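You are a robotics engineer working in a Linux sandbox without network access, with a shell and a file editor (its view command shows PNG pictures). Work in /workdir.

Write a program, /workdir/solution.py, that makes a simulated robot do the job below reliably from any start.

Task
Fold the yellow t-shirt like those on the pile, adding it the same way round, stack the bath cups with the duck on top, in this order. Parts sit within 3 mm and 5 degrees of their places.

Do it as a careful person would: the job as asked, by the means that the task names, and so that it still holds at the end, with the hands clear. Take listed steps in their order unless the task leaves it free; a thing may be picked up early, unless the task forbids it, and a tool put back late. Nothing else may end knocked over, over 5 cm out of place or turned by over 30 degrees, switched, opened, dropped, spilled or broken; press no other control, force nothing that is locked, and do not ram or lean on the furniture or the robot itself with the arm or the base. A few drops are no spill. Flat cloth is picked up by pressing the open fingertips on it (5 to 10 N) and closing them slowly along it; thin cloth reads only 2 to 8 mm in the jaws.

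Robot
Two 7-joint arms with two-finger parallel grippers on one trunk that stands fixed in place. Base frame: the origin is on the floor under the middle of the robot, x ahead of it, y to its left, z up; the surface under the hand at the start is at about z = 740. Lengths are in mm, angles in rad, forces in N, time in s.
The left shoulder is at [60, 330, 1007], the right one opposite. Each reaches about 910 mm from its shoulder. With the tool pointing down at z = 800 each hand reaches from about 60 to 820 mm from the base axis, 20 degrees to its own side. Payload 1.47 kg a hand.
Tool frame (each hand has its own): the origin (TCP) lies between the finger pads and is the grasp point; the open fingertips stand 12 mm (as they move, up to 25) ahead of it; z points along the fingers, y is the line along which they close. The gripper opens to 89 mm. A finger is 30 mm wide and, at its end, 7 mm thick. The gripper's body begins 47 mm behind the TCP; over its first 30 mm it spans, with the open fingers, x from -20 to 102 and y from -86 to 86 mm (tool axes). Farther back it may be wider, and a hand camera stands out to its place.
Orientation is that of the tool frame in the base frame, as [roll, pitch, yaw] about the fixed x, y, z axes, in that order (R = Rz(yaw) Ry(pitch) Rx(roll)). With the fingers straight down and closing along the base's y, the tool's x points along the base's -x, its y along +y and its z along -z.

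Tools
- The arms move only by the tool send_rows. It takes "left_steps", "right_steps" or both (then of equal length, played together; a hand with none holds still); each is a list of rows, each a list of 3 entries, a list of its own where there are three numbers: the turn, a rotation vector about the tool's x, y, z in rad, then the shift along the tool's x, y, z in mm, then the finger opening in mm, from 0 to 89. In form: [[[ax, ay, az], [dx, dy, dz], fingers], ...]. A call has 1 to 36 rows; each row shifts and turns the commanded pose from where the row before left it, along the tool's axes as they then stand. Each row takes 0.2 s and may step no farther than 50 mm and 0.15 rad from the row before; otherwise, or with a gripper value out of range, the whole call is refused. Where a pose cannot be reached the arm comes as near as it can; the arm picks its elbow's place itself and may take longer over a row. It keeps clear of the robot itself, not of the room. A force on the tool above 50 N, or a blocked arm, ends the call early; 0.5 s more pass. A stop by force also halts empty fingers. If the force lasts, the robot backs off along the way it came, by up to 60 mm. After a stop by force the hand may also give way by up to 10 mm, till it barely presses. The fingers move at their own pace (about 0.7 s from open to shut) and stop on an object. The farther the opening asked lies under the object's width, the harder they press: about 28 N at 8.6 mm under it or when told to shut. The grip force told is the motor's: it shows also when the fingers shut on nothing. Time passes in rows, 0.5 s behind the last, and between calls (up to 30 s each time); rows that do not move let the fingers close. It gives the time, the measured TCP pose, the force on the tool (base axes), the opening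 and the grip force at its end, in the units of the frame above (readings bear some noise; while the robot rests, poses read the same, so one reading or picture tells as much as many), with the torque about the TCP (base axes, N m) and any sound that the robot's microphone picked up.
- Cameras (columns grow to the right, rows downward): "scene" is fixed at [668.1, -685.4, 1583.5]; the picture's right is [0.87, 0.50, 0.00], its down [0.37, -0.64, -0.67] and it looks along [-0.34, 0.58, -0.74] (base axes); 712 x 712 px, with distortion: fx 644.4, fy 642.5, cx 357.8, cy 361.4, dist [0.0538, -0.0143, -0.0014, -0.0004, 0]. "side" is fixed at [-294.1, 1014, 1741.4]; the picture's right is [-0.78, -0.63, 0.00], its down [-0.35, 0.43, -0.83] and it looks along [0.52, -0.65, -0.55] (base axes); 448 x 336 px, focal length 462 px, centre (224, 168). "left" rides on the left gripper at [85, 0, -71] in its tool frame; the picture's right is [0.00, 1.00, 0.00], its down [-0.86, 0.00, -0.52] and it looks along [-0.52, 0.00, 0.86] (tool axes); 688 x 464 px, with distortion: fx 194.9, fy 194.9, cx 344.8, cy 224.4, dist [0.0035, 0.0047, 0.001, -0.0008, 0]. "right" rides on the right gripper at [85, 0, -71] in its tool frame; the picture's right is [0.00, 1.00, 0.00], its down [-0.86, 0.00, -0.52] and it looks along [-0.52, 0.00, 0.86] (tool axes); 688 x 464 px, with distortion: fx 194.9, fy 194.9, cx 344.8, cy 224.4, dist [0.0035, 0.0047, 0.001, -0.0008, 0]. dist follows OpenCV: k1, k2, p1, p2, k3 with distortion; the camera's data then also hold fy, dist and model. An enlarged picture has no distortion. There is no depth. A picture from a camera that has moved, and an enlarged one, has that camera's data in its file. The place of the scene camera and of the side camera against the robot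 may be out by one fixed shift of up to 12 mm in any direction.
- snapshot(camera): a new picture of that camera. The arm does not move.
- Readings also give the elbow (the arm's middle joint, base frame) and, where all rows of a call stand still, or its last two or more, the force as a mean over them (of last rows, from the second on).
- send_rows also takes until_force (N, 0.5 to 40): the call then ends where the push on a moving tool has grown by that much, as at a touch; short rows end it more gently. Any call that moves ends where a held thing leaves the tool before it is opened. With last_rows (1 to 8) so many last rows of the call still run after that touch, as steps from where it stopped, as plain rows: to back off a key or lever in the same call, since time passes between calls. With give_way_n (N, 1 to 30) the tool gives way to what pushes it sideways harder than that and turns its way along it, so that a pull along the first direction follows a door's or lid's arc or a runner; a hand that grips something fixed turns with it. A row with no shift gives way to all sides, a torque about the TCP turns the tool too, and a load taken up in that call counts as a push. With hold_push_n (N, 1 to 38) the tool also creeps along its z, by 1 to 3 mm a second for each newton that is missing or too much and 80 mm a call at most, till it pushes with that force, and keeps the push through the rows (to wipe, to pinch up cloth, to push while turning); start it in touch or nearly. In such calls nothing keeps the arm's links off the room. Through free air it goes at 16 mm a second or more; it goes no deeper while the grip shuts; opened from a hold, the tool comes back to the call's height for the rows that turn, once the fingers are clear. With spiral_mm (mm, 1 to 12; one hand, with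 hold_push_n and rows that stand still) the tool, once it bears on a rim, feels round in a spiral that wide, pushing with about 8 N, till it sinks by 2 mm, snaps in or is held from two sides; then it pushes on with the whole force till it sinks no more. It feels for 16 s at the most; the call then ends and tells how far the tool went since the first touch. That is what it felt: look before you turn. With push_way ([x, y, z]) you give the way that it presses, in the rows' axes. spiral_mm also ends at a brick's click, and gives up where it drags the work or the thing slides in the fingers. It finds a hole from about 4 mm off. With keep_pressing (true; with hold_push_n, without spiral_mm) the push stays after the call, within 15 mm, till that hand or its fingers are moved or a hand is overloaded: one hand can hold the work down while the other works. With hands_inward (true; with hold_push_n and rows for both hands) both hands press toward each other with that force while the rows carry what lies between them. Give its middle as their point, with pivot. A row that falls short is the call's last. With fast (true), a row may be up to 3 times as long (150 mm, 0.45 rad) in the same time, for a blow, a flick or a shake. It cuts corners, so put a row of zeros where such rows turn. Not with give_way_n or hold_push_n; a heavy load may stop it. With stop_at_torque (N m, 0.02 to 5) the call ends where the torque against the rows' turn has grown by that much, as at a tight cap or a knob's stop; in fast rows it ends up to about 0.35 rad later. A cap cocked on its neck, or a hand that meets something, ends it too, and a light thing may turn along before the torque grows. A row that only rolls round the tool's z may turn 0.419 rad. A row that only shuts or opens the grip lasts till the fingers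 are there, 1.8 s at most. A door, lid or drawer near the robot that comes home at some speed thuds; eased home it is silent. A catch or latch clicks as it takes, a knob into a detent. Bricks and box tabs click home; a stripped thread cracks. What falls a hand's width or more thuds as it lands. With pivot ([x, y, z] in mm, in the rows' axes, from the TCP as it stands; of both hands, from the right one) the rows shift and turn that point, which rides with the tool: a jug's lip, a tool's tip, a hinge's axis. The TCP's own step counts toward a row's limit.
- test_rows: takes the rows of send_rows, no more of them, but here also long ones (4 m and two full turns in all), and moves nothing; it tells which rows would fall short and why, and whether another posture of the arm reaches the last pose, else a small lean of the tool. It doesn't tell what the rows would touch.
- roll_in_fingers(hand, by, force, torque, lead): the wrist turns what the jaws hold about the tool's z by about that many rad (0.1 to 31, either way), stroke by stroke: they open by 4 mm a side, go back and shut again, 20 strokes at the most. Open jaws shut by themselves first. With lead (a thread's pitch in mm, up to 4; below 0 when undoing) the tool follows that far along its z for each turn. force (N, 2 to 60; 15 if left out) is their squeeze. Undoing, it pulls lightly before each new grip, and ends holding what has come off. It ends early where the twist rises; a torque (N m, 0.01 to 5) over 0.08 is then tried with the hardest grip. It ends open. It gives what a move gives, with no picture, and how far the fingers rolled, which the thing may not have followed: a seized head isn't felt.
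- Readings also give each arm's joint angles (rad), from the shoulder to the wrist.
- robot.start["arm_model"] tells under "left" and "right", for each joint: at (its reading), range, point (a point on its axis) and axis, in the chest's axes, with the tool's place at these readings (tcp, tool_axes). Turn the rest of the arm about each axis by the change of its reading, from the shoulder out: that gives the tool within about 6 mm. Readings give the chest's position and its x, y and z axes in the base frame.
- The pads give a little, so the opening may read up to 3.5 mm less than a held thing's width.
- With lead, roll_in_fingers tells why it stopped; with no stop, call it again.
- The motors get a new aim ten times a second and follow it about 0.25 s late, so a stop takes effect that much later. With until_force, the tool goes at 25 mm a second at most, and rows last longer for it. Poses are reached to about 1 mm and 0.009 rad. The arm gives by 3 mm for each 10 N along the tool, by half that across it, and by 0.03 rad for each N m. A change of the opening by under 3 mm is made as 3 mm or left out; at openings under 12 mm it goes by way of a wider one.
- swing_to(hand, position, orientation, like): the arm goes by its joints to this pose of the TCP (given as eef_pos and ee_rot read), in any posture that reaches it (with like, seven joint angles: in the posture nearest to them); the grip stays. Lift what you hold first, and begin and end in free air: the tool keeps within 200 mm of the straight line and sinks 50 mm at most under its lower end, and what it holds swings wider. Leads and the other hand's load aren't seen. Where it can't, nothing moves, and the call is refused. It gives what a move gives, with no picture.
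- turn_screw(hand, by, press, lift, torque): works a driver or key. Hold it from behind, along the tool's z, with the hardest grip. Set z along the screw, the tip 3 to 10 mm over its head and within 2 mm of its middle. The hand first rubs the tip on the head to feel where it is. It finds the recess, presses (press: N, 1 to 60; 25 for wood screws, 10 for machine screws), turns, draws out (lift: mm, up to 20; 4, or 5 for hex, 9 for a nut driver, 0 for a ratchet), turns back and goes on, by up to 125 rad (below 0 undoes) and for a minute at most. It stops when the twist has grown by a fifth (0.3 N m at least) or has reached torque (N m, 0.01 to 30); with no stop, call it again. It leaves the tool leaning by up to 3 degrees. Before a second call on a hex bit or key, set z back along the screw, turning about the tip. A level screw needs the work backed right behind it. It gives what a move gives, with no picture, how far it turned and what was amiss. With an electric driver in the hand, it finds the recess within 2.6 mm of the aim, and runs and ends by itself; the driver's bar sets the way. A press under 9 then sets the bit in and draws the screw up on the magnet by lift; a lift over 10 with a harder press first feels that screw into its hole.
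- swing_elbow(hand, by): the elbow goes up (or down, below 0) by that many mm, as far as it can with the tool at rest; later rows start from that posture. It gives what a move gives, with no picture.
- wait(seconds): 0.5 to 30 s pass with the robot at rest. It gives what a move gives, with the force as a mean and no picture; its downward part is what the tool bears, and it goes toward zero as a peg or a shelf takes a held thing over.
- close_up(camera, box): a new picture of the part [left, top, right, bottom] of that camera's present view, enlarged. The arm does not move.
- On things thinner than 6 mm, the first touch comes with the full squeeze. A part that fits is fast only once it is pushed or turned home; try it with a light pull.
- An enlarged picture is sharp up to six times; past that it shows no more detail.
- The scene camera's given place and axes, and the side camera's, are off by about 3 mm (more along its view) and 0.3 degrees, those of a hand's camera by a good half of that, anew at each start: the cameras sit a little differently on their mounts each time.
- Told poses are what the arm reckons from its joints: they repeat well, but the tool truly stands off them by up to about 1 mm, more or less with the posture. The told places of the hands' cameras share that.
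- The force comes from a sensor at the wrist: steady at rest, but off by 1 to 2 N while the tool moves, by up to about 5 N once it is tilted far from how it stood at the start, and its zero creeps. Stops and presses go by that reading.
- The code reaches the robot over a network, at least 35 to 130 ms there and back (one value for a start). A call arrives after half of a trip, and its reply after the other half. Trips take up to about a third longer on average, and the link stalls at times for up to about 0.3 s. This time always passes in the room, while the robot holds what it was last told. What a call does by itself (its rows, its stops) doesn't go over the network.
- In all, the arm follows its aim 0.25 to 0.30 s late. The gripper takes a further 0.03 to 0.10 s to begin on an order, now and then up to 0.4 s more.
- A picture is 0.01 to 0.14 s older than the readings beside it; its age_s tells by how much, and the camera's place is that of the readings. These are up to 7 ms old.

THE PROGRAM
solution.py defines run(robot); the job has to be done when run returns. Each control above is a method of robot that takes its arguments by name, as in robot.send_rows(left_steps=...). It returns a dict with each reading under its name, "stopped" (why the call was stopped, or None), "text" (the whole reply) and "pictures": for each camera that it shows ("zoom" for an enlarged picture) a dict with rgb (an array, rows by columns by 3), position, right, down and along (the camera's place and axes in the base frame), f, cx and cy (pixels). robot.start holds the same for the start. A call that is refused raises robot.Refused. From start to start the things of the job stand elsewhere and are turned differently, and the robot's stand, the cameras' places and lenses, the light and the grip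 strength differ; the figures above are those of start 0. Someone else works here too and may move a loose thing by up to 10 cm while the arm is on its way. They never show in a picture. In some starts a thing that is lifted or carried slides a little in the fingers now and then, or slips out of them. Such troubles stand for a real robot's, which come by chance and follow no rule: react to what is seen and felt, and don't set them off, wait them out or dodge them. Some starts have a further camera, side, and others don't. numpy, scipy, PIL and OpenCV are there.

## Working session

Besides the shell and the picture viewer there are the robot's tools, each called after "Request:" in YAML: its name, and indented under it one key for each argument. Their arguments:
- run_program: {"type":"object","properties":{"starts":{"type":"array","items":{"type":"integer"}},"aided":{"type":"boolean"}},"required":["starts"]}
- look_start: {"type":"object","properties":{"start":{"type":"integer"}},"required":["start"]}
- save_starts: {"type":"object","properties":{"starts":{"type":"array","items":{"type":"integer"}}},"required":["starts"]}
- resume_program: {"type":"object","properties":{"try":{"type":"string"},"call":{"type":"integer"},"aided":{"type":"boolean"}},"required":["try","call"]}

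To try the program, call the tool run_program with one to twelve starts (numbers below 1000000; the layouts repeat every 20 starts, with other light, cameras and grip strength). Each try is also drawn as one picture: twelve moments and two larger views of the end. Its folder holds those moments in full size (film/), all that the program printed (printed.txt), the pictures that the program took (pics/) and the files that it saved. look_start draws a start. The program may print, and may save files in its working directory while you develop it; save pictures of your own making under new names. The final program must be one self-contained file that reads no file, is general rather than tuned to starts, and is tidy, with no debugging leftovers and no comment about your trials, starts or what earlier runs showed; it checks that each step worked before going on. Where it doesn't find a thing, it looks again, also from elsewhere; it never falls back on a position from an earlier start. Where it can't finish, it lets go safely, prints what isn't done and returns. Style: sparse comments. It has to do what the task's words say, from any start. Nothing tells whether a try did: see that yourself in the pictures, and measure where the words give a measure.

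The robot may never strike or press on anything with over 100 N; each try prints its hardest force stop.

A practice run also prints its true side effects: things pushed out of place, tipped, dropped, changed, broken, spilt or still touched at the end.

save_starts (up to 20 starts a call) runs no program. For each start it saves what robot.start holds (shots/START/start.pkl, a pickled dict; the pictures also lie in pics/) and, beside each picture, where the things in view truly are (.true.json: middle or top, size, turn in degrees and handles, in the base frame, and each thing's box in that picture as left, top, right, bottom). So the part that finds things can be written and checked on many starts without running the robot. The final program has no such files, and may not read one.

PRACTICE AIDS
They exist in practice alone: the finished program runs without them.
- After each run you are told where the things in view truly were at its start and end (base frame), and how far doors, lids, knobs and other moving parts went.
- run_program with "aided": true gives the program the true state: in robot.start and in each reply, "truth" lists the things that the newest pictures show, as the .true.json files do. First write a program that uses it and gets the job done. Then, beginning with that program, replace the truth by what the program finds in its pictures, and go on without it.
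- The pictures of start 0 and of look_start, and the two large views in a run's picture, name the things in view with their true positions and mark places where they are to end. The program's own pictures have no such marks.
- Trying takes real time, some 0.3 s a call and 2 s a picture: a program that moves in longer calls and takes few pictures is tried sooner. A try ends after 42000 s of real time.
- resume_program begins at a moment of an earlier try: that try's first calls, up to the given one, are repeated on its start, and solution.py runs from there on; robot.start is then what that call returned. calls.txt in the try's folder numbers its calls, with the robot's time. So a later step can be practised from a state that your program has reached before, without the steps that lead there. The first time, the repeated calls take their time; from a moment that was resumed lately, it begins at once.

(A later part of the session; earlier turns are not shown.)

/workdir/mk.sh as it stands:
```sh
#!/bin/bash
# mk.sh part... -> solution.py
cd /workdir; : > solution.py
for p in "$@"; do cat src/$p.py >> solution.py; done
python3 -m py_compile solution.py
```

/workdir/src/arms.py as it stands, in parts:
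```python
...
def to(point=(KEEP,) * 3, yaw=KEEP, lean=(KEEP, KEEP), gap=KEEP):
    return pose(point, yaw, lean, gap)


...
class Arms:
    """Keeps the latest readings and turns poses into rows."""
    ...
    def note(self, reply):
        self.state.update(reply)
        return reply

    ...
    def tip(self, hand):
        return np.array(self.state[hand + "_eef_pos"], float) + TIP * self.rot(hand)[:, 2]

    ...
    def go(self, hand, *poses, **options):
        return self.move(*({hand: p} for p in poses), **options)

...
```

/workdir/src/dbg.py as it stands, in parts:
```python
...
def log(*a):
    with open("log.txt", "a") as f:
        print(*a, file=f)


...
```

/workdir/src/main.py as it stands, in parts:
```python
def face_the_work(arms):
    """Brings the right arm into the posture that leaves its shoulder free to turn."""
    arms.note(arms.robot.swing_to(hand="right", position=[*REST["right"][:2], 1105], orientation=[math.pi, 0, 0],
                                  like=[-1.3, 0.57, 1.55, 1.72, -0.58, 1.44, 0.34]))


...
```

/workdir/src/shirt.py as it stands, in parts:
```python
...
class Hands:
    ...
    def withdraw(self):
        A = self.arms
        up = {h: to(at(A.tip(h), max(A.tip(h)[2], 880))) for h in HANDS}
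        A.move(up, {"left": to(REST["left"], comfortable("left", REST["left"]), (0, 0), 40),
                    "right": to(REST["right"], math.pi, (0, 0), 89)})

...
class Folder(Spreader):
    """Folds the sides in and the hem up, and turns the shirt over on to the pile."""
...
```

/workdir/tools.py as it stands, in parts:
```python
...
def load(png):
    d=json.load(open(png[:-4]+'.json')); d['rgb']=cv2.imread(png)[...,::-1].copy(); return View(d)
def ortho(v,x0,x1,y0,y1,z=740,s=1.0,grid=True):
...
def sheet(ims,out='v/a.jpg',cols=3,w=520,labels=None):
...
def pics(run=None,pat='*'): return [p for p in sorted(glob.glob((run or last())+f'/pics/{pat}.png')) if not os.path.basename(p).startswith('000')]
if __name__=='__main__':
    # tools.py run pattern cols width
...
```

```bash
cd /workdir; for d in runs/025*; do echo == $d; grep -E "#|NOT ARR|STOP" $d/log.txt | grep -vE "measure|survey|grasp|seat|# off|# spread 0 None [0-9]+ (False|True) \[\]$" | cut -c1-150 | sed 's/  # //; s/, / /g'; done
```

```text
== runs/025_start0
far end [455 -321] 376
stretched 391
spread 0.93 [558 -414 -2.98 0.16 61] 62452 False [[[390 -331] [564 -215] 243]]
[606|74.2] NOT ARRIVED L[ 381 -321  875] y2.65 l0.14 o2.7 f[ 0.   0.  -0.4] R[ 562 -248  882] y3.49 l0.00 o3.0 f[ 0.   0.3 -0.8]
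trouble the cloth could not be carried: out of reach
[634|76.8] NOT ARRIVED L[ 381 -321  875] y2.65 l0.14 o30.0 f[-0.1  0.  -0.2] R[ 562 -248  882] y3.49 l0.00 o3.0 f[-0.1  0.4 -0.8]
far end [380 -342] 372
[1003|109.5] NOT ARRIVED L[ 389 -301  880] y2.05 l0.30 o38.8 f[-0.3 -0.1 -0.2] R[ 495 -680  764] y1.57 l0.00 o4.9 f[ 0.   0.5 -0.9]
trouble a hand does not get to the cloth
far end [413 -334] 370
[1195|132.6] NOT ARRIVED L[ 410 -307  874] y2.08 l0.29 o38.8 f[-0.2 -0.3 -0.9] R[ 495 -680  764] y1.57 l0.00 o2.7 f[ 0.2  0.3 -0.6]
trouble a hand does not get to the cloth
far end [432 -487] 218
far end [414 -352] 353
[1528|177.1] NOT ARRIVED L[ 412 -318  876] y2.06 l0.34 o38.8 f[-0.1 -0.3 -0.3] R[ 496 -680  763] y1.57 l0.01 o2.3 f[-0.4  0.4 -0.5]
trouble a hand does not get to the cloth
far end [464 -369] 329
stretched 336
spread 0 None 42328 False [[[561 -219] [467 -430] None]]
stretched 304
far end [384 -330] 382
stretched 392
step 0 the shirt could not be spread
== runs/025_start10
far end [438 -343] 357
far end [477 -325] 370
stretched 383
spread 0.94 [549 -414 3.31 0.13 68] 64184 False [[[384 -325] [566 -219] 243]]
[939|99.6] NOT ARRIVED L[ 380 -318  868] y2.71 l0.12 o3.9 f[0.1 0.4 0. ] R[ 562 -251  882] y3.44 l0.00 o3.1 f[-0.4  0.9 -0.3]
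trouble the cloth could not be carried: out of reach
[967|102.6] NOT ARRIVED L[ 379 -313  869] y2.71 l0.12 o29.9 f[0.1 0.3 0. ] R[ 563 -252  882] y3.44 l0.00 o3.1 f[-0.2  0.6 -0.2]
far end [399 -387] 325
far end [471 -341] 354
stretched 380
[1526|164.7] NOT ARRIVED L[ 314 -269 1053] y2.07 l0.08 o3.9 f[-0.1 -2.5 -0.5] R[ 295 -655 1030] y1.52 l0.01 o2.3 f[ 0.1  2.4 -0.4]
trouble the cloth could not be carried: out of reach
far end [358 -391] 333
[1819|196.1] NOT ARRIVED L[ 382 -304  892] y2.05 l0.42 o38.7 f[-0.1  0.1 -0.1] R[ 492 -681  762] y1.57 l0.01 o3.1 f[-0.4  0.3  0.1]
trouble a hand does not get to the cloth
far end [374 -374] 344
[1983|218.8] NOT ARRIVED L[ 388 -309  885] y2.05 l0.38 o38.7 f[-0.2  0.1 -0.3] R[ 494 -680  762] y1.57 l0.01 o3.6 f[-0.3  0.1  0.2]
trouble a hand does not get to the cloth
far end [402 -420] 291
far end [513 -395] 300
far end [474 -362] 332
stretched 367
spread 0 None 34888 False [[[579 -253] [491 -475] None]]
stretched 276
spread 0.89 [549 -382 5.41 0.0 999] 83528 False [[[594 -215] [351 -412] None]]
stretched 375
step 0 the shirt could not be spread
== runs/025_start11
far end [443 -335] 365
far end [501 -330] 365
stretched 373
spread 0.93 [533 -493 3.32 0.1 81] 69760 False [[[364 -403] [566 -289] 243]]
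[779|92.8] NOT ARRIVED L[ 372 -381  861] y2.72 l0.52 o31.3 f[ 0.   1.4 -0.2] R[ 565 -288  855] y3.65 l0.00 o30.3 f[-0.3 -0.1 -0.1]
trouble a hand does not get to the cloth
spread 0.93 [533 -487 3.32 0.09 78] 69768 False [[[364 -401] [566 -289] 243]]
[785|99.1] NOT ARRIVED L[ 371 -389  858] y2.74 l0.51 o30.3 f[ 0.   1.1 -0.3] R[ 567 -289  854] y3.64 l0.00 o30.3 f[-0.3 -0.1 -0.1]
trouble a hand does not get to the cloth
spread 0.93 [533 -487 3.32 0.09 78] 69744 False [[[566 -289] [613 -668] None]]
stretched 394
spread 0.93 [540 -496 -2.89 0.15 80] 69020 False [[[563 -295] [628 -670] None]]
stretched 396
spread 0.92 [542 -510 3.27 0.09 77] 68740 False [[[376 -419] [582 -311] 243]]
spread 0.93 [510 -448 1.81 0.0 999] 88584 True [[[371 -340] [344 -562] 243]]
flat? 0.94 [2.75 8.38 6.48 9.41] 94816
side 1 0.94 [521 -453 1.78 0.0 999] [[[596 -281] 2.75] [[729 -491] 6.48]]
side -1 0.9 [512 -449 1.84 0.21 81] [[[385 -325] 19] [[360 -576] 9.5]]
box [522 -455] 105 [146 349] 0.93 False
dragged 230 242 16
box [495 -304] 103 [153 168] 0.95 False
on pile [2.95 -1.32] -5.16 [171 194] [[-6.5 -8.38] [7.69 4.65]] 0.86 True
on pile [4.62 -2.67] -4.58 [170 198] [[-4.27 -12] [8.37 6.44]] 0.87 True
== runs/025_start13
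far end [437 -333] 372
stretched 401
[563|64.6] NOT ARRIVED L[ 565 -280  878] y2.08 l0.35 o25.8 f[ 0.1 -0.1  0.2] R[ 624 -675  870] y1.57 l0.00 o25.5 f[ 0.1  0.1 -0.2]
spread 0 None 53452 True [[[575 -287] [367 -403] None]]
stretched 278
[810|88.6] NOT ARRIVED L[ 362 -270 1135] y2.49 l0.30 o2.7 f[-0.2 -4.   0.6] R[ 335 -567 1158] y1.60 l0.01 o3.1 f[ 0.3  4.  -0.8]
trouble the cloth could not be carried: out of reach
far end [462 -476] 227
[1370|142.3] NOT ARRIVED L[ 393 -202  924] y2.12 l0.41 o38.8 f[-0.2  0.3  0.1] R[ 494 -685  763] y1.57 l0.00 o3.7 f[-0.2  0.6 -0.1]
far end [424 -382] 326
[1381|143.2] NOT ARRIVED L[ 393 -202  924] y2.12 l0.42 o38.8 f[0.  0.4 0.3] R[ 495 -685  763] y1.58 l0.00 o3.7 f[-0.3  0.7 -0.2]
trouble a hand does not get to the cloth
[1505|165.7] NOT ARRIVED L[ 395 -207  924] y2.14 l0.43 o38.8 f[0.  0.  0.3] R[ 495 -685  763] y1.57 l0.00 o4.1 f[-0.3  0.7  0.7]
far end [475 -431] 270
[1678|184.4] NOT ARRIVED L[ 393 -201  925] y2.11 l0.42 o38.8 f[0.1 0.5 0.2] R[ 495 -685  762] y1.58 l0.01 o4.4 f[-0.2  0.4 -0.1]
far end [452 -391] 311
[1803|202.8] NOT ARRIVED L[ 393 -206  923] y2.11 l0.42 o38.8 f[-0.1  0.3  0. ] R[ 494 -685  762] y1.57 l0.01 o4.1 f[-0.4  0.4 -0.2]
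far end [537 -331] 371
[1817|203.9] NOT ARRIVED L[ 426 -234  909] y2.13 l0.44 o38.8 f[0.  0.5 0.2] R[ 494 -686  762] y1.57 l0.01 o4.1 f[0.1 0.7 0. ]
trouble a hand does not get to the cloth
[1970|225.2] NOT ARRIVED L[ 395 -209  923] y2.13 l0.44 o38.8 f[-0.6  0.2 -0.1] R[ 493 -686  763] y1.57 l0.00 o3.1 f[-0.3  0.5  0.1]
far end [403 -375] 338
[1982|226.1] NOT ARRIVED L[ 395 -209  924] y2.13 l0.44 o38.8 f[-0.2  0.1  0. ] R[ 493 -685  763] y1.57 l0.00 o3.1 f[-0.2  0.6  0. ]
trouble a hand does not get to the cloth
far end [376 -469] 262
[2328|265.8] NOT ARRIVED L[ 393 -201  925] y2.12 l0.42 o38.8 f[0.2 0.3 0.2] R[ 494 -685  763] y1.57 l0.01 o3.7 f[-0.5  0.4  0.3]
far end [485 -395] 306
[2478|283.9] NOT ARRIVED L[ 395 -208  923] y2.12 l0.43 o38.8 f[-0.1  0.1 -0.2] R[ 495 -685  763] y1.57 l0.00 o3.7 f[-0.6  0.4 -0.1]
far end [459 -366] 336
[2489|284.9] NOT ARRIVED L[ 395 -210  923] y2.12 l0.43 o38.8 f[0.1 0.4 0. ] R[ 495 -685  764] y1.58 l0.00 o3.7 f[-0.4  0.3 -0.1]
trouble a hand does not get to the cloth
far end [509 -457] 243
far end [388 -355] 362
[2802|323.4] NOT ARRIVED L[ 399 -247  911] y2.11 l0.46 o40.1 f[ 0.   0.7 -0.3] R[ 495 -684  761] y1.58 l0.01 o4.1 f[-0.6  0.2  0. ]
trouble a hand does not get to the cloth
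far end [418 -393] 318
[3104|368.9] NOT ARRIVED L[ 398 -220  921] y2.12 l0.47 o38.8 f[ 0.1  0.3 -0.4] R[ 495 -684  762] y1.57 l0.00 o6.5 f[-0.2  0.1  0. ]
far end [453 -341] 361
[3114|369.9] NOT ARRIVED L[ 398 -221  922] y2.11 l0.47 o38.8 f[-0.2  0.   0. ] R[ 495 -684  762] y1.57 l0.01 o6.5 f[-0.2  0.   0.2]
trouble a hand does not get to the cloth
step 0 the shirt could not be spread
== runs/025_start17
far end [416 -359] 343
far end [422 -368] 335
[428|58.3] NOT ARRIVED L[ 418 -337  872] y2.06 l0.39 o36.9 f[ 0.   0.1 -0.1] R[ 495 -680  762] y1.58 l0.01 o2.8 f[0.1 0.  0. ]
trouble a hand does not get to the cloth
far end [431 -434] 269
far end [461 -391] 306
far end [456 -328] 369
[993|124.1] NOT ARRIVED L[ 426 -275  891] y2.11 l0.40 o38.8 f[-0.5 -0.4  0.4] R[ 494 -681  762] y1.57 l0.01 o3.1 f[0.  0.3 0.1]
trouble a hand does not get to the cloth
[1217|153.9] NOT ARRIVED L[ 399 -222  922] y2.12 l0.48 o38.8 f[-0.2  0.1  0.4] R[ 493 -680  765] y1.57 l0.01 o3.7 f[0.1 0.3 0.2]
far end [361 -346] 373
[1227|154.8] NOT ARRIVED L[ 398 -223  921] y2.12 l0.48 o38.8 f[-0.1 -0.1  0.2] R[ 493 -680  765] y1.57 l0.01 o3.7 f[-0.1  0.2  0.3]
trouble a hand does not get to the cloth
far end [395 -467] 249
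[1550|197.7] NOT ARRIVED L[ 397 -219  922] y2.11 l0.47 o38.8 f[ 0.   0.1 -0.4] R[ 493 -680  763] y1.57 l0.01 o4.0 f[-0.4  0.2  0.3]
far end [401 -410] 300
[1724|221.0] NOT ARRIVED L[ 392 -197  926] y2.11 l0.41 o38.8 f[-0.5  0.2  0.4] R[ 493 -681  763] y1.57 l0.01 o2.8 f[-0.1  0.4  0.2]
far end [444 -375] 324
[1872|243.2] NOT ARRIVED L[ 393 -204  925] y2.13 l0.42 o38.8 f[-0.3  0.4 -0.1] R[ 493 -681  764] y1.57 l0.00 o4.0 f[0.2 0.  0.6]
far end [518 -455] 241
[2007|261.2] NOT ARRIVED L[ 392 -198  925] y2.12 l0.41 o38.8 f[-0.3  0.2  0.1] R[ 495 -681  762] y1.57 l0.00 o2.8 f[0.1 0.1 0.4]
far end [443 -323] 376
[2018|262.2] NOT ARRIVED L[ 393 -199  924] y2.12 l0.41 o38.8 f[-0.4  0.3 -0.2] R[ 495 -680  762] y1.57 l0.00 o2.8 f[ 0.  -0.3  0.7]
trouble a hand does not get to the cloth
[2224|286.9] NOT ARRIVED L[ 395 -208  924] y2.13 l0.43 o38.8 f[-0.6  0.  -0.5] R[ 493 -680  763] y1.57 l0.00 o3.1 f[0.1 0.1 0.2]
far end [391 -367] 343
[2238|287.9] NOT ARRIVED L[ 395 -207  924] y2.13 l0.43 o38.8 f[-0.3  0.3 -0.3] R[ 493 -680  763] y1.57 l0.00 o3.1 f[0.1 0.  0.7]
trouble a hand does not get to the cloth
far end [441 -427] 274
[2528|326.9] NOT ARRIVED L[ 393 -199  925] y2.12 l0.41 o39.1 f[-0.3  0.3 -0.1] R[ 495 -681  762] y1.58 l0.00 o2.5 f[-0.4  0.2  0.2]
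far end [493 -387] 309
[2672|346.0] NOT ARRIVED L[ 396 -213  923] y2.12 l0.45 o39.1 f[-0.4  0.2  0. ] R[ 496 -680  764] y1.58 l0.00 o2.8 f[-0.3  0.4  0.6]
far end [530 -358] 338
[2680|347.2] NOT ARRIVED L[ 423 -242  909] y2.13 l0.47 o38.8 f[ 0.   0.1 -0.2] R[ 496 -680  764] y1.58 l0.00 o2.8 f[-0.2  0.1  0.2]
trouble a hand does not get to the cloth
spread 0 None 38852 True [[[531 -359] [388 -468] None]]
stretched 336
[2876|375.5] NOT ARRIVED L[ 335 -277 1078] y2.45 l0.18 o3.7 f[-0.7 -2.6 -0.6] R[ 321 -621 1060] y1.63 l0.00 o2.8 f[-0.5  2.2  0. ]
trouble the cloth could not be carried: out of reach
step 0 the shirt could not be spread
== runs/025_start3
far end [436 -329] 372
stretched 400
spread 0.94 [544 -430 -2.9 0.18 70] 66164 False [[[373 -352] [567 -219] 243]]
flat? 0.91 [3.85 2.02 1.16 12] 85084
spread 0.91 [506 -380 1.8 0.0 999] 85084 False [[[574 -209] [709 -415] 243]]
flat? 0.94 [2.06 3.44 14 5.33] 87752
side 1 0.94 [517 -373 1.81 0.0 999] [[[588 -203] 2.06] [[715 -419] 14]]
side -1 0.9 [508 -370 1.81 0.24 81] [[[381 -246] 15] [[362 -494] 19]]
box [510 -375] 103 [139 341] 0.93 False
step 3 a fold has gone wrong
far end [416 -397] 308
far end [422 -386] 317
far end [366 -391] 332
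stretched 330
spread 0 None 42620 False [[[570 -220] [459 -429] None]]
stretched 267
spread 0.89 [554 -352 1.65 0.0 999] 82488 True [[[435 -234] [367 -443] 243]]
flat? 0.94 [12 12 3.3 5.08] 93076
side 1 0.94 [513 -370 1.76 0.0 999] [[[582 -200] 9.79] [[713 -417] 5.26]]
side -1 0.92 [507 -365 1.82 0.19 81] [[[377 -230] 21] [[356 -488] 13]]
box [509 -368] 100 [143 344] 0.94 False
step 3 a fold has gone wrong
== runs/025_start5
far end [518 -369] 328
far end [382 -380] 334
stretched 364
spread 0.9 [562 -485 -0.59 0.03 47] 63932 False [[[602 -290] [390 -597] None]]
stretched 408
spread 0.95 [535 -458 -2.9 0.2 75] 65980 False [[[563 -249] [628 -622] None]]
stretched 416
spread 0.94 [544 -476 -2.9 0.19 74] 66588 False [[[571 -265] [626 -642] None]]
stretched 399
spread 0.94 [540 -473 -2.9 0.19 75] 66880 False [[[565 -263] [626 -644] None]]
stretched 403
spread 0.94 [547 -494 3.26 0.1 74] 66092 False [[[386 -405] [580 -285] 243]]
[1706|199.8] NOT ARRIVED L[ 394 -391  859] y2.76 l0.61 o30.4 f[ 0.2 -0.2 -0.1] R[ 579 -286  855] y3.69 l0.01 o29.6 f[-0.2 -0.4  0.4]
trouble a hand does not get to the cloth
spread 0.94 [548 -492 3.26 0.1 73] 66044 False [[[386 -405] [580 -285] 243]]
spread 0.93 [507 -413 1.79 0.0 999] 90152 True [[[367 -290] [340 -541] 243]]
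step 0 the shirt could not be spread
== runs/025_start7
far end [384 -364] 363
far end [516 -337] 375
stretched 383
[611|71.8] NOT ARRIVED L[ 323 -298 1066] y2.25 l0.21 o4.8 f[-0.2 -1.9  0.4] R[ 322 -685 1060] y1.65 l0.00 o2.8 f[0.1 2.2 0. ]
trouble the cloth could not be carried: out of reach
far end [560 -341] 376
far end [413 -387] 333
[1065|121.1] NOT ARRIVED L[ 409 -320  885] y2.07 l0.45 o38.8 f[-0.9 -0.3 -0.4] R[ 495 -695  763] y1.58 l0.01 o4.0 f[ 0.1  0.3 -0.1]
trouble a hand does not get to the cloth
spread 0 None 40224 False [[[409 -382] [348 -749] None]]
trouble the cloth is not in the fingers
trouble the cloth is not in the fingers
trouble the cloth is not in the fingers
trouble the cloth is not in the fingers
trouble the cloth is not in the fingers
trouble the cloth is not in the fingers
step 0 the shirt could not be spread
```

```bash
cd /workdir; for d in runs/025_start{0,13,11,7,10}; do echo == $d; grep -A1 "NOT ARR" $d/log.txt | grep -v "NOT ARR" | grep -v '^--' | cut -c1-420 | head -3; done; grep -c . runs/025_start13/calls.txt; sed -n 1,60p runs/025_start13/calls.txt | cut -c1-60 | paste - - - -
```

```text
== runs/025_start0
      ['left hand out of reach, approached as far as the arm can: row 5 (row 5: the arm would meet the other arm; short by 9.0 mm and 0.052 rad)', "left joints allow a turn about the tool's z of: [4.014, -2.443]", "right joints allow a turn about the tool's z of: [0.0, -2.793]"]
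      ['left hand out of reach, approached as far as the arm can: row 1 (row 1: the arm would meet the other arm; short by 39.0 mm and 0.017 rad)', "left joints allow a turn about the tool's z of: [4.014, -2.443]"]
      ['left hand out of reach, approached as far as the arm can: row 3 (row 3: the arm would meet the other arm; short by 19.0 mm and 0.052 rad)', "left joints allow a turn about the tool's z of: [3.491, -2.618]"]
== runs/025_start13
      ['right hand out of reach, approached as far as the arm can: row 3 (row 3: joint 1 at its end (1 is at the shoulder); short by 9.0 mm and 0.0 rad)', "left joints allow a turn about the tool's z of: [3.142, -3.491]", "right joints allow a turn about the tool's z of: [2.443, -3.491]"]
      ['left hand out of reach, approached as far as the arm can: row 2 (row 2: the arm would meet the other arm; short by 35.0 mm and 0.052 rad)', "left joints allow a turn about the tool's z of: [2.269, -2.443]", "right joints allow a turn about the tool's z of: [0.0, -3.665]"]
      ['left hand out of reach, approached as far as the arm can: row 5 (row 5: the arm would meet the other arm; short by 28.0 mm and 0.087 rad)', "left joints allow a turn about the tool's z of: [0.0, -2.967]"]
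== runs/025_start11
      ['left hand out of reach, approached as far as the arm can: row 9 (row 9: the arm would meet the other arm; short by 26.0 mm and 0.052 rad)', "left joints allow a turn about the tool's z of: [4.363, -0.524]", "right joints allow a turn about the tool's z of: [3.316, -0.175]"]
      ['left hand out of reach, approached as far as the arm can: row 9 (row 9: the arm would meet the other arm; short by 15.0 mm and 0.035 rad)', "left joints allow a turn about the tool's z of: [4.189, 0.0]", "right joints allow a turn about the tool's z of: [3.316, 0.0]"]
== runs/025_start7
      ['left hand out of reach, approached as far as the arm can: row 3 (row 3: the arm would meet the other arm; short by 7.0 mm and 0.0 rad)', "left joints allow a turn about the tool's z of: [0.175, -0.349]", "right joints allow a turn about the tool's z of: [0.0, -3.491]"]
      ['left hand out of reach, approached as far as the arm can: row 3 (row 3: the arm would meet the other arm; short by 11.0 mm and 0.0 rad)', "left joints allow a turn about the tool's z of: [2.793, -0.698]"]
== runs/025_start10
      ['left hand out of reach, approached as far as the arm can: row 5 (row 5: the arm would meet the other arm; short by 18.0 mm and 0.105 rad)', "left joints allow a turn about the tool's z of: [4.014, -2.094]", "right joints allow a turn about the tool's z of: [2.618, -2.793]"]
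      ['left hand out of reach, approached as far as the arm can: row 1 (row 1: the arm would meet the other arm; short by 32.0 mm and 0.017 rad)', "left joints allow a turn about the tool's z of: [4.014, -2.094]"]
      ['left hand out of reach, approached as far as the arm can: row 4 (row 4: the arm would meet the other arm; short by 31.0 mm and 0.052 rad)', "left joints allow a turn about the tool's z of: [3.491, -2.793]", "right joints allow a turn about the tool's z of: [2.618, -3.84]"]
168
1 3.9 s swing_to	2 8.1 s send_rows	3 8.2 s snapshot	4 9.0 s send_rows
5 11.0 s send_rows	6 13.8 s send_rows	7 13.9 s close_up	8 16.8 s send_rows
9 19.8 s send_rows	10 19.8 s close_up	11 21.7 s send_rows	12 21.8 s close_up
13 23.6 s send_rows	14 25.8 s send_rows	15 31.4 s send_rows	16 38.9 s send_rows
17 40.6 s send_rows	18 40.7 s close_up	19 43.8 s send_rows	20 45.9 s send_rows
21 47.5 s send_rows	22 51.4 s send_rows	23 56.2 s send_rows	24 60.8 s send_rows
25 62.6 s send_rows	26 64.6 s send_rows	27 64.7 s close_up	28 68.7 s send_rows
29 70.6 s send_rows	30 72.7 s send_rows	31 79.1 s send_rows	32 83.5 s send_rows
33 86.7 s send_rows	34 88.6 s send_rows	35 91.0 s send_rows	36 91.9 s send_rows
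37 93.9 s send_rows	38 97.5 s send_rows	39 98.7 s send_rows	40 102.0 s send_rows
41 102.1 s close_up	42 104.3 s send_rows	43 104.4 s close_up	44 107.3 s send_rows
45 109.0 s send_rows	46 111.1 s send_rows	47 117.3 s send_rows	48 119.1 s send_rows
49 119.1 s close_up	50 120.4 s send_rows	51 122.1 s send_rows	52 125.8 s send_rows
53 127.8 s send_rows	54 133.4 s send_rows	55 140.7 s send_rows	56 142.3 s send_rows
57 142.4 s close_up	58 143.2 s send_rows	59 144.2 s send_rows	60 148.0 s send_rows
```

View /workdir/runs/025_start13/film.png

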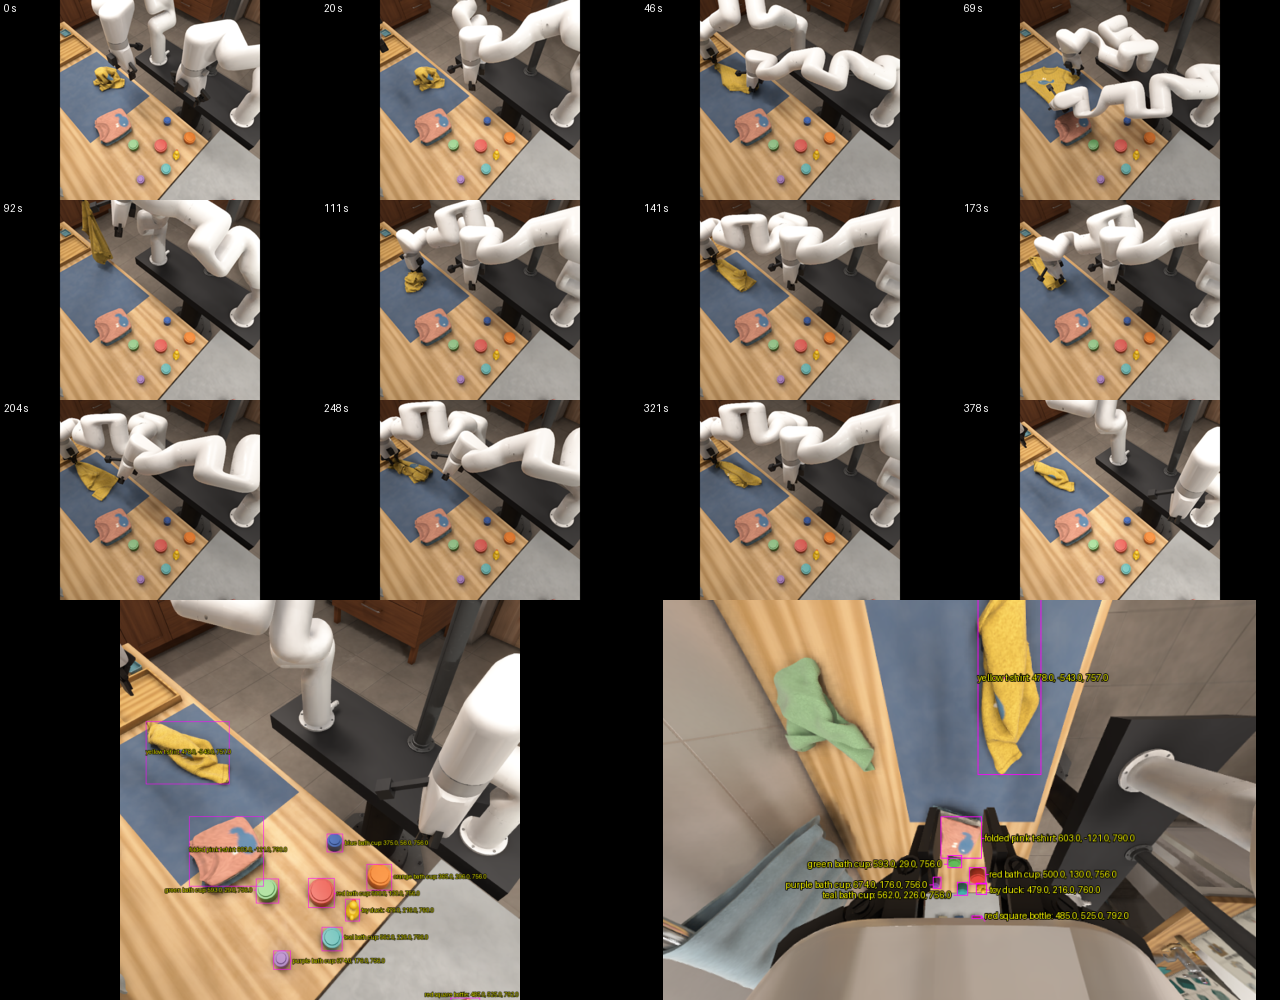

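```bash
cd /workdir; cp src/e.py src/e_whole.py; cat > src/e.py <<'E'


def el(A, tag):
    log(tag, "ok" if getattr(A, "arrived", 1) else "NO", "R", A.tip("right").round(), "eR", A.state["right_elbow"], np.round(A.state["right_joint angles"], 2).tolist(), "eL", A.state["left_elbow"])


def run(robot):
    A = Arms(robot)
    f = Folder(A)
    for yaw in (math.pi / 2, math.pi, 1.5 * math.pi):
        face_the_work(A); el(A, "swung")
        f.withdraw(); el(A, "rest")
        for k in range(2):
            A.go("right", to((430, -380, 870), 3.5, (0, 0), 0)); el(A, "heap")
            A.go("right", to((460, -315, 1190), yaw)); el(A, "up")
            A.go("right", to((440, -255, 1165))); el(A, "start")
            A.go("right", to((495, -680, 765))); el(A, "end")
            A.go("right", to((495, -680, 880)))
        f.withdraw(); el(A, "rest")
    for by in (-60, -60, 60, 60, 60):
        r = A.note(robot.swing_elbow(hand="right", by=by)); el(A, "elbow %d" % by)
    log(robot.start["arm_model"]["right"])
E
./mk.sh base arms see toysee dbg shirt toys main e
```

```text
(no output)
```

Request:
run_program:
  starts: [13]

```text
start 13: the program ran to its end; ended at 100 s after 44 calls; force stops 0; side effects: none; picture: runs/026_start13/film.png
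truly, at the start (base frame, mm): yellow t-shirt middle [428.0, -417.0, 773.0], its own corners (two of the hem, then the upper outer ends) [[373.0, -448.0, 742.0], [420.0, -435.0, 742.0], [505.0, -468.0, 744.0], [396.0, -316.0, 741.0]], the middle of its top edge [506.0, -375.0, 750.0], 24% lying open; orange bath cup middle [365.0, 206.0, 756.0], turned 76.0 degrees; green bath cup middle [593.0, 29.0, 756.0], turned 89.0 degrees; teal bath cup middle [562.0, 226.0, 756.0], turned 74.0 degrees; blue bath cup middle [375.0, 56.0, 756.0], turned 87.0 degrees; purple bath cup middle [674.0, 176.0, 756.0], turned 99.0 degrees; toy duck middle [479.0, 216.0, 760.0], turned -55.0 degrees; folded pink t-shirt middle [603.0, -121.0, 790.0], turned -105.0 degrees; folded cream t-shirt middle [602.0, -138.0, 770.0], turned -104.0 degrees; red bath cup middle [500.0, 130.0, 756.0], turned 90.0 degrees; folded blue t-shirt middle [608.0, -133.0, 750.0], turned -107.0 degrees
truly, at the end (base frame, mm): yellow t-shirt middle [428.0, -417.0, 773.0], its own corners (two of the hem, then the upper outer ends) [[373.0, -448.0, 742.0], [420.0, -435.0, 742.0], [505.0, -468.0, 744.0], [396.0, -316.0, 741.0]], the middle of its top edge [506.0, -375.0, 750.0], 24% lying open; orange bath cup middle [365.0, 206.0, 756.0], turned 76.0 degrees; green bath cup middle [593.0, 29.0, 756.0], turned 89.0 degrees; teal bath cup middle [562.0, 226.0, 756.0], turned 74.0 degrees; blue bath cup middle [375.0, 56.0, 756.0], turned 87.0 degrees; purple bath cup middle [674.0, 176.0, 756.0], turned 99.0 degrees; toy duck middle [479.0, 216.0, 760.0], turned -55.0 degrees; folded pink t-shirt middle [603.0, -121.0, 790.0], turned -105.0 degrees; red bath cup middle [500.0, 130.0, 756.0], turned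 90.0 degrees; folded cream t-shirt middle [602.0, -138.0, 770.0], turned -104.0 degrees; folded blue t-shirt middle [608.0, -133.0, 750.0], turned -107.0 degrees
```

```bash
cd /workdir; cut -c1-1200 runs/026_start13/log.txt
```

```text
swung ok R [ 570. -435. 1080.] eR [156.9, -457.9, 1257.9] [-1.25, 0.53, 1.47, 1.42, -0.53, 1.65, 0.15] eL [39.0, 411.8, 1292.0]
rest ok R [ 570. -435. 1080.] eR [155.8, -457.9, 1258.0] [-1.26, 0.52, 1.47, 1.42, -0.52, 1.64, 0.15] eL [103.9, 270.8, 1295.9]
heap ok R [ 429. -379.  871.] eR [40.0, -515.0, 1239.0] [-1.94, 0.72, 1.92, 2.44, -0.75, 1.13, 0.1] eL [103.9, 272.0, 1295.7]
up ok R [ 460. -315. 1190.] eR [77.2, -370.8, 1300.9] [-2.16, 0.21, 2.36, 1.46, -0.15, 1.83, 1.75] eL [103.9, 271.1, 1296.2]
start ok R [ 440. -256. 1166.] eR [63.0, -380.0, 1299.9] [-2.17, 0.28, 2.53, 1.62, -0.16, 1.76, 1.92] eL [104.0, 272.0, 1296.2]
end ok R [ 496. -677.  763.] eR [137.9, -541.9, 1200.8] [-1.39, 0.74, 0.83, 1.82, -0.69, 0.91, 1.33] eL [104.0, 272.0, 1296.2]
heap ok R [ 430. -381.  871.] eR [37.8, -493.1, 1255.0] [-2.0, 0.63, 1.95, 2.45, -0.68, 1.07, 0.04] eL [103.9, 272.2, 1296.1]
up ok R [ 459. -315. 1190.] eR [71.9, -369.0, 1302.0] [-2.24, 0.21, 2.44, 1.48, -0.14, 1.82, 1.74] eL [104.0, 270.9, 1296.0]
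start ok R [ 440. -256. 1165.] eR [57.9, -377.0, 1301.0] [-2.24, 0.28, 2.59, 1.63, -0.15, 1.74, 1.91] eL [104.2, 272.0, 1295.9]
end ok R [ 497. -677.  763.] eR [303.9, -332.0, 1177.9] [-2.96, -0.86, 2.12, 1.81, 0.87, 1.0, 0.36] eL [104.2, 272.0, 1295.9]
rest ok R [ 569. -436. 1080.] eR [173.0, -294.0, 1280.1] [-2.42, -0.3, 2.01, 1.44, 0.28, 1.56, -0.4] eL [103.9, 271.0, 1296.0]
swung ok R [ 570. -436. 1078.] eR [157.0, -458.1, 1258.0] [-1.25, 0.52, 1.46, 1.42, -0.52, 1.65, 0.15] eL [104.0, 272.0, 1295.9]
rest ok R [ 570. -434. 1082.] eR [157.1, -456.9, 1257.9] [-1.25, 0.52, 1.46, 1.41, -0.52, 1.65, 0.14] eL [103.0, 272.1, 1296.1]
heap ok R [ 429. -382.  869.] eR [38.0, -514.1, 1240.0] [-1.96, 0.72, 1.92, 2.45, -0.77, 1.12, 0.11] eL [103.0, 272.1, 1296.1]
up ok R [ 461. -314. 1191.] eR [89.0, -406.2, 1293.0] [-1.78, 0.33, 2.15, 1.45, -0.3, 1.86, 0.3] eL [103.0, 272.1, 1296.1]
start ok R [ 441. -255. 1165.] eR [79.0, -414.0, 1292.0] [-1.82, 0.38, 2.32, 1.62, -0.3, 1.78, 0.47] eL [103.0, 272.1, 1296.1]
end ok R [ 495. -680.  765.] eR [101.9, -583.0, 1158.0] [-1.59, 0.96, 1.14, 1.8, -1.0, 1.09, -0.08] eL [103.0, 272.1, 1296.1]
heap ok R [ 432. -379.  871.] eR [42.0, -512.1, 1242.1] [-1.94, 0.71, 1.92, 2.44, -0.74, 1.12, 0.1] eL [103.0, 272.1, 1296.1]
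up ok R [ 459. -316. 1191.] eR [84.9, -408.9, 1292.8] [-1.82, 0.34, 2.18, 1.47, -0.29, 1.85, 0.3] eL [103.0, 272.1, 1296.1]
start ok R [ 440. -256. 1165.] eR [77.9, -420.0, 1290.2] [-1.81, 0.4, 2.32, 1.63, -0.3, 1.78, 0.49] eL [103.0, 272.1, 1296.1]
end ok R [ 493. -678.  765.] eR [100.0, -584.0, 1157.1] [-1.6, 0.96, 1.14, 1.8, -0.99, 1.09, -0.08] eL [103.0, 272.1, 1296.1]
rest ok R [ 570. -436. 1080.] eR [155.8, -462.1, 1255.8] [-1.27, 0.54, 1.5, 1.43, -0.55, 1.65, 0.16] eL [104.0, 272.2, 1296.1]
swung ok R [ 571. -435. 1080.] eR [155.2, -454.0, 1260.0] [-1.26, 0.5, 1.45, 1.43, -0.5, 1.63, 0.14] eL [104.0, 272.2, 1296.1]
rest ok R [ 570. -436. 1080.] eR [158.2, -454.0, 1259.0] [-1.24, 0.51, 1.44, 1.41, -0.51, 1.65, 0.13] eL [104.1, 270.9, 1295.0]
heap ok R [ 431. -379.  869.] eR [40.1, -507.0, 1245.7] [-1.96, 0.68, 1.93, 2.45, -0.73, 1.09, 0.09] eL [104.1, 270.9, 1295.0]
up ok R [ 460. -316. 1190.] eR [121.8, -463.0, 1266.0] [-1.45, 0.59, 2.11, 1.44, -0.54, 1.97, -1.06] eL [104.1, 270.9, 1295.0]
start ok R [ 440. -255. 1165.] eR [118.0, -462.9, 1267.0] [-1.46, 0.6, 2.2, 1.6, -0.5, 1.88, -0.9] eL [104.1, 270.9, 1295.0]
end ok R [ 497. -679.  767.] eR [78.1, -617.0, 1083.8] [-1.69, 1.28, 1.43, 1.76, -1.31, 1.38, -1.54] eL [104.1, 270.9, 1295.0]
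heap ok R [ 430. -380.  869.] eR [44.9, -548.2, 1210.0] [-1.87, 0.87, 1.89, 2.43, -0.88, 1.23, 0.2] eL [104.0, 271.0, 1296.1]
up ok R [ 460. -318. 1191.] eR [143.0, -480.0, 1250.9] [-1.32, 0.69, 2.14, 1.41, -0.65, 2.04, -0.96] eL [104.0, 271.0, 1296.1]
start ok R [ 440. -255. 1165.] eR [140.0, -479.9, 1250.9] [-1.33, 0.7, 2.2, 1.59, -0.59, 1.94, -0.81] eL [104.0, 271.0, 1296.1]
end ok R [ 495. -679.  767.] eR [72.0, -623.9, 1049.1] [-1.71, 1.42, 1.54, 1.77, -1.43, 1.5, -1.52] eL [104.0, 271.0, 1296.1]
rest ok R [ 570. -436. 1079.] eR [173.0, -500.0, 1223.9] [-1.24, 0.76, 1.7, 1.39, -0.78, 1.79, 0.3] eL [103.9, 272.0, 1296.2]
elbow -60 ok R [ 570. -436. 1079.] eR [209.0, -531.9, 1167.0] [-1.13, 1.07, 1.99, 1.36, -1.11, 2.04, 0.45] eL [103.9, 272.0, 1296.2]
elbow -60 ok R [ 570. -435. 1079.] eR [259.1, -528.0, 1106.0] [-0.92, 1.35, 2.33, 1.33, -1.49, 2.35, 0.53] eL [103.9, 272.0, 1296.2]
elbow 60 ok R [ 570. -436. 1079.] eR [210.9, -531.9, 1164.9] [-1.12, 1.08, 2.0, 1.35, -1.12, 2.05, 0.45] eL [103.9, 272.0, 1296.2]
elbow 60 ok R [ 569. -436. 1079.] eR [174.9, -503.3, 1220.1] [-1.24, 0.78, 1.72, 1.39, -0.8, 1.8, 0.31] eL [103.9, 272.0, 1296.2]
elbow 60 ok R [ 570. -436. 1079.] eR [152.0, -413.9, 1278.0] [-1.14, 0.33, 1.16, 1.44, -0.3, 1.57, 0.0] eL [103.9, 272.0, 1296.2]
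{'at': [1.45299, -0.36006, -0.869, 2.04064, -0.28205, 1.34949, -2.4644], 'range': [[-3.05433, 3.05433], [-2.02458, 2.05949], [-3.05433, 3.05433], [-0.05236, 3.15905], [-3.05433, 3.05433], [-1.65806, 3.10669], [-3.05433, 3.05433]], 'point': [[60.0, -330.0, 0.0], [60.0, -330.0, 0.0], [47.9, -432.5, 274.2], [91.4, -405.7, 286.2], [377.4, -201.9, 283.2], [377.4, -201.9, 283.2], [436.5, -154.4, 186.1]], 'axis': [[0.0, 0.0, 1.0], [-0.9931, 0.1175, 0.0], [-0.0414, -0.3499, 0.9359], [-0.5572, 0.7856, 0.2691], [0.7583, 0.6134, -0.2208], [-0.6294, 0.7771, -0.0025], [0.0005, -0.0027, -1.0]], 'slides': [False, False, False, False, False, False, False], 'tcp': [436.5, -154.8, 36.3], 'tool_axes': [[-1.0, -0.0036, -0.0005], [-0.0036, 1.0, -0.0027], [0.0005, -0.0027, -1.0]]}
```

```bash
cd /workdir; cat > orth.py <<'E'
import sys; sys.path.insert(0,'/workdir')
from tools import *
def shirt_views(run):
    out=[]
    for p in pics(glob.glob(f'/workdir/runs/{run}')[0],'*zoom'):
        j=json.load(open(p[:-4]+'.json'))
        if j['position'][1]<-150 and j['along'][0]<-0.4 and abs(j['along'][1])<0.1: out.append(('mat',p))
        elif j['position'][2]>1120 and j['along'][0]<-0.4 and abs(j['along'][1])<0.1 and j['position'][1]<0: out.append(('pile',p))
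    return out
def tile(kind,p,s=1.3):
    j=json.load(open(p[:-4]+'.json')); v=load(p)
    if kind=='pile' or (j['position'][1]>-150):
        x,y=j['position'][0]-25,j['position'][1]
        return ortho(v,x-150,x+150,y-190,y+190,810,s*0.6)
    return ortho(v,280,770,-760,-140,745,s)
def lab(p): return p.split('/')[-3].replace('start','')+' '+os.path.basename(p)[:3]
if __name__=='__main__':
    ims=[];labs=[]
    for a in sys.argv[3:]:
        run,_,sl=a.partition(':')
        vs=shirt_views(run)
        if sl: vs=eval('vs['+sl+']')
        ims+=[tile(*x) for x in vs]; labs+=[lab(p) for k,p in vs]
    sheet(ims,cols=int(sys.argv[1]),w=int(sys.argv[2]),labels=labs)
E
python3 orth.py 5 380 025_start11:-11: 025_start3:2:8 025_start7:-3:
```

```text
(no output)
```

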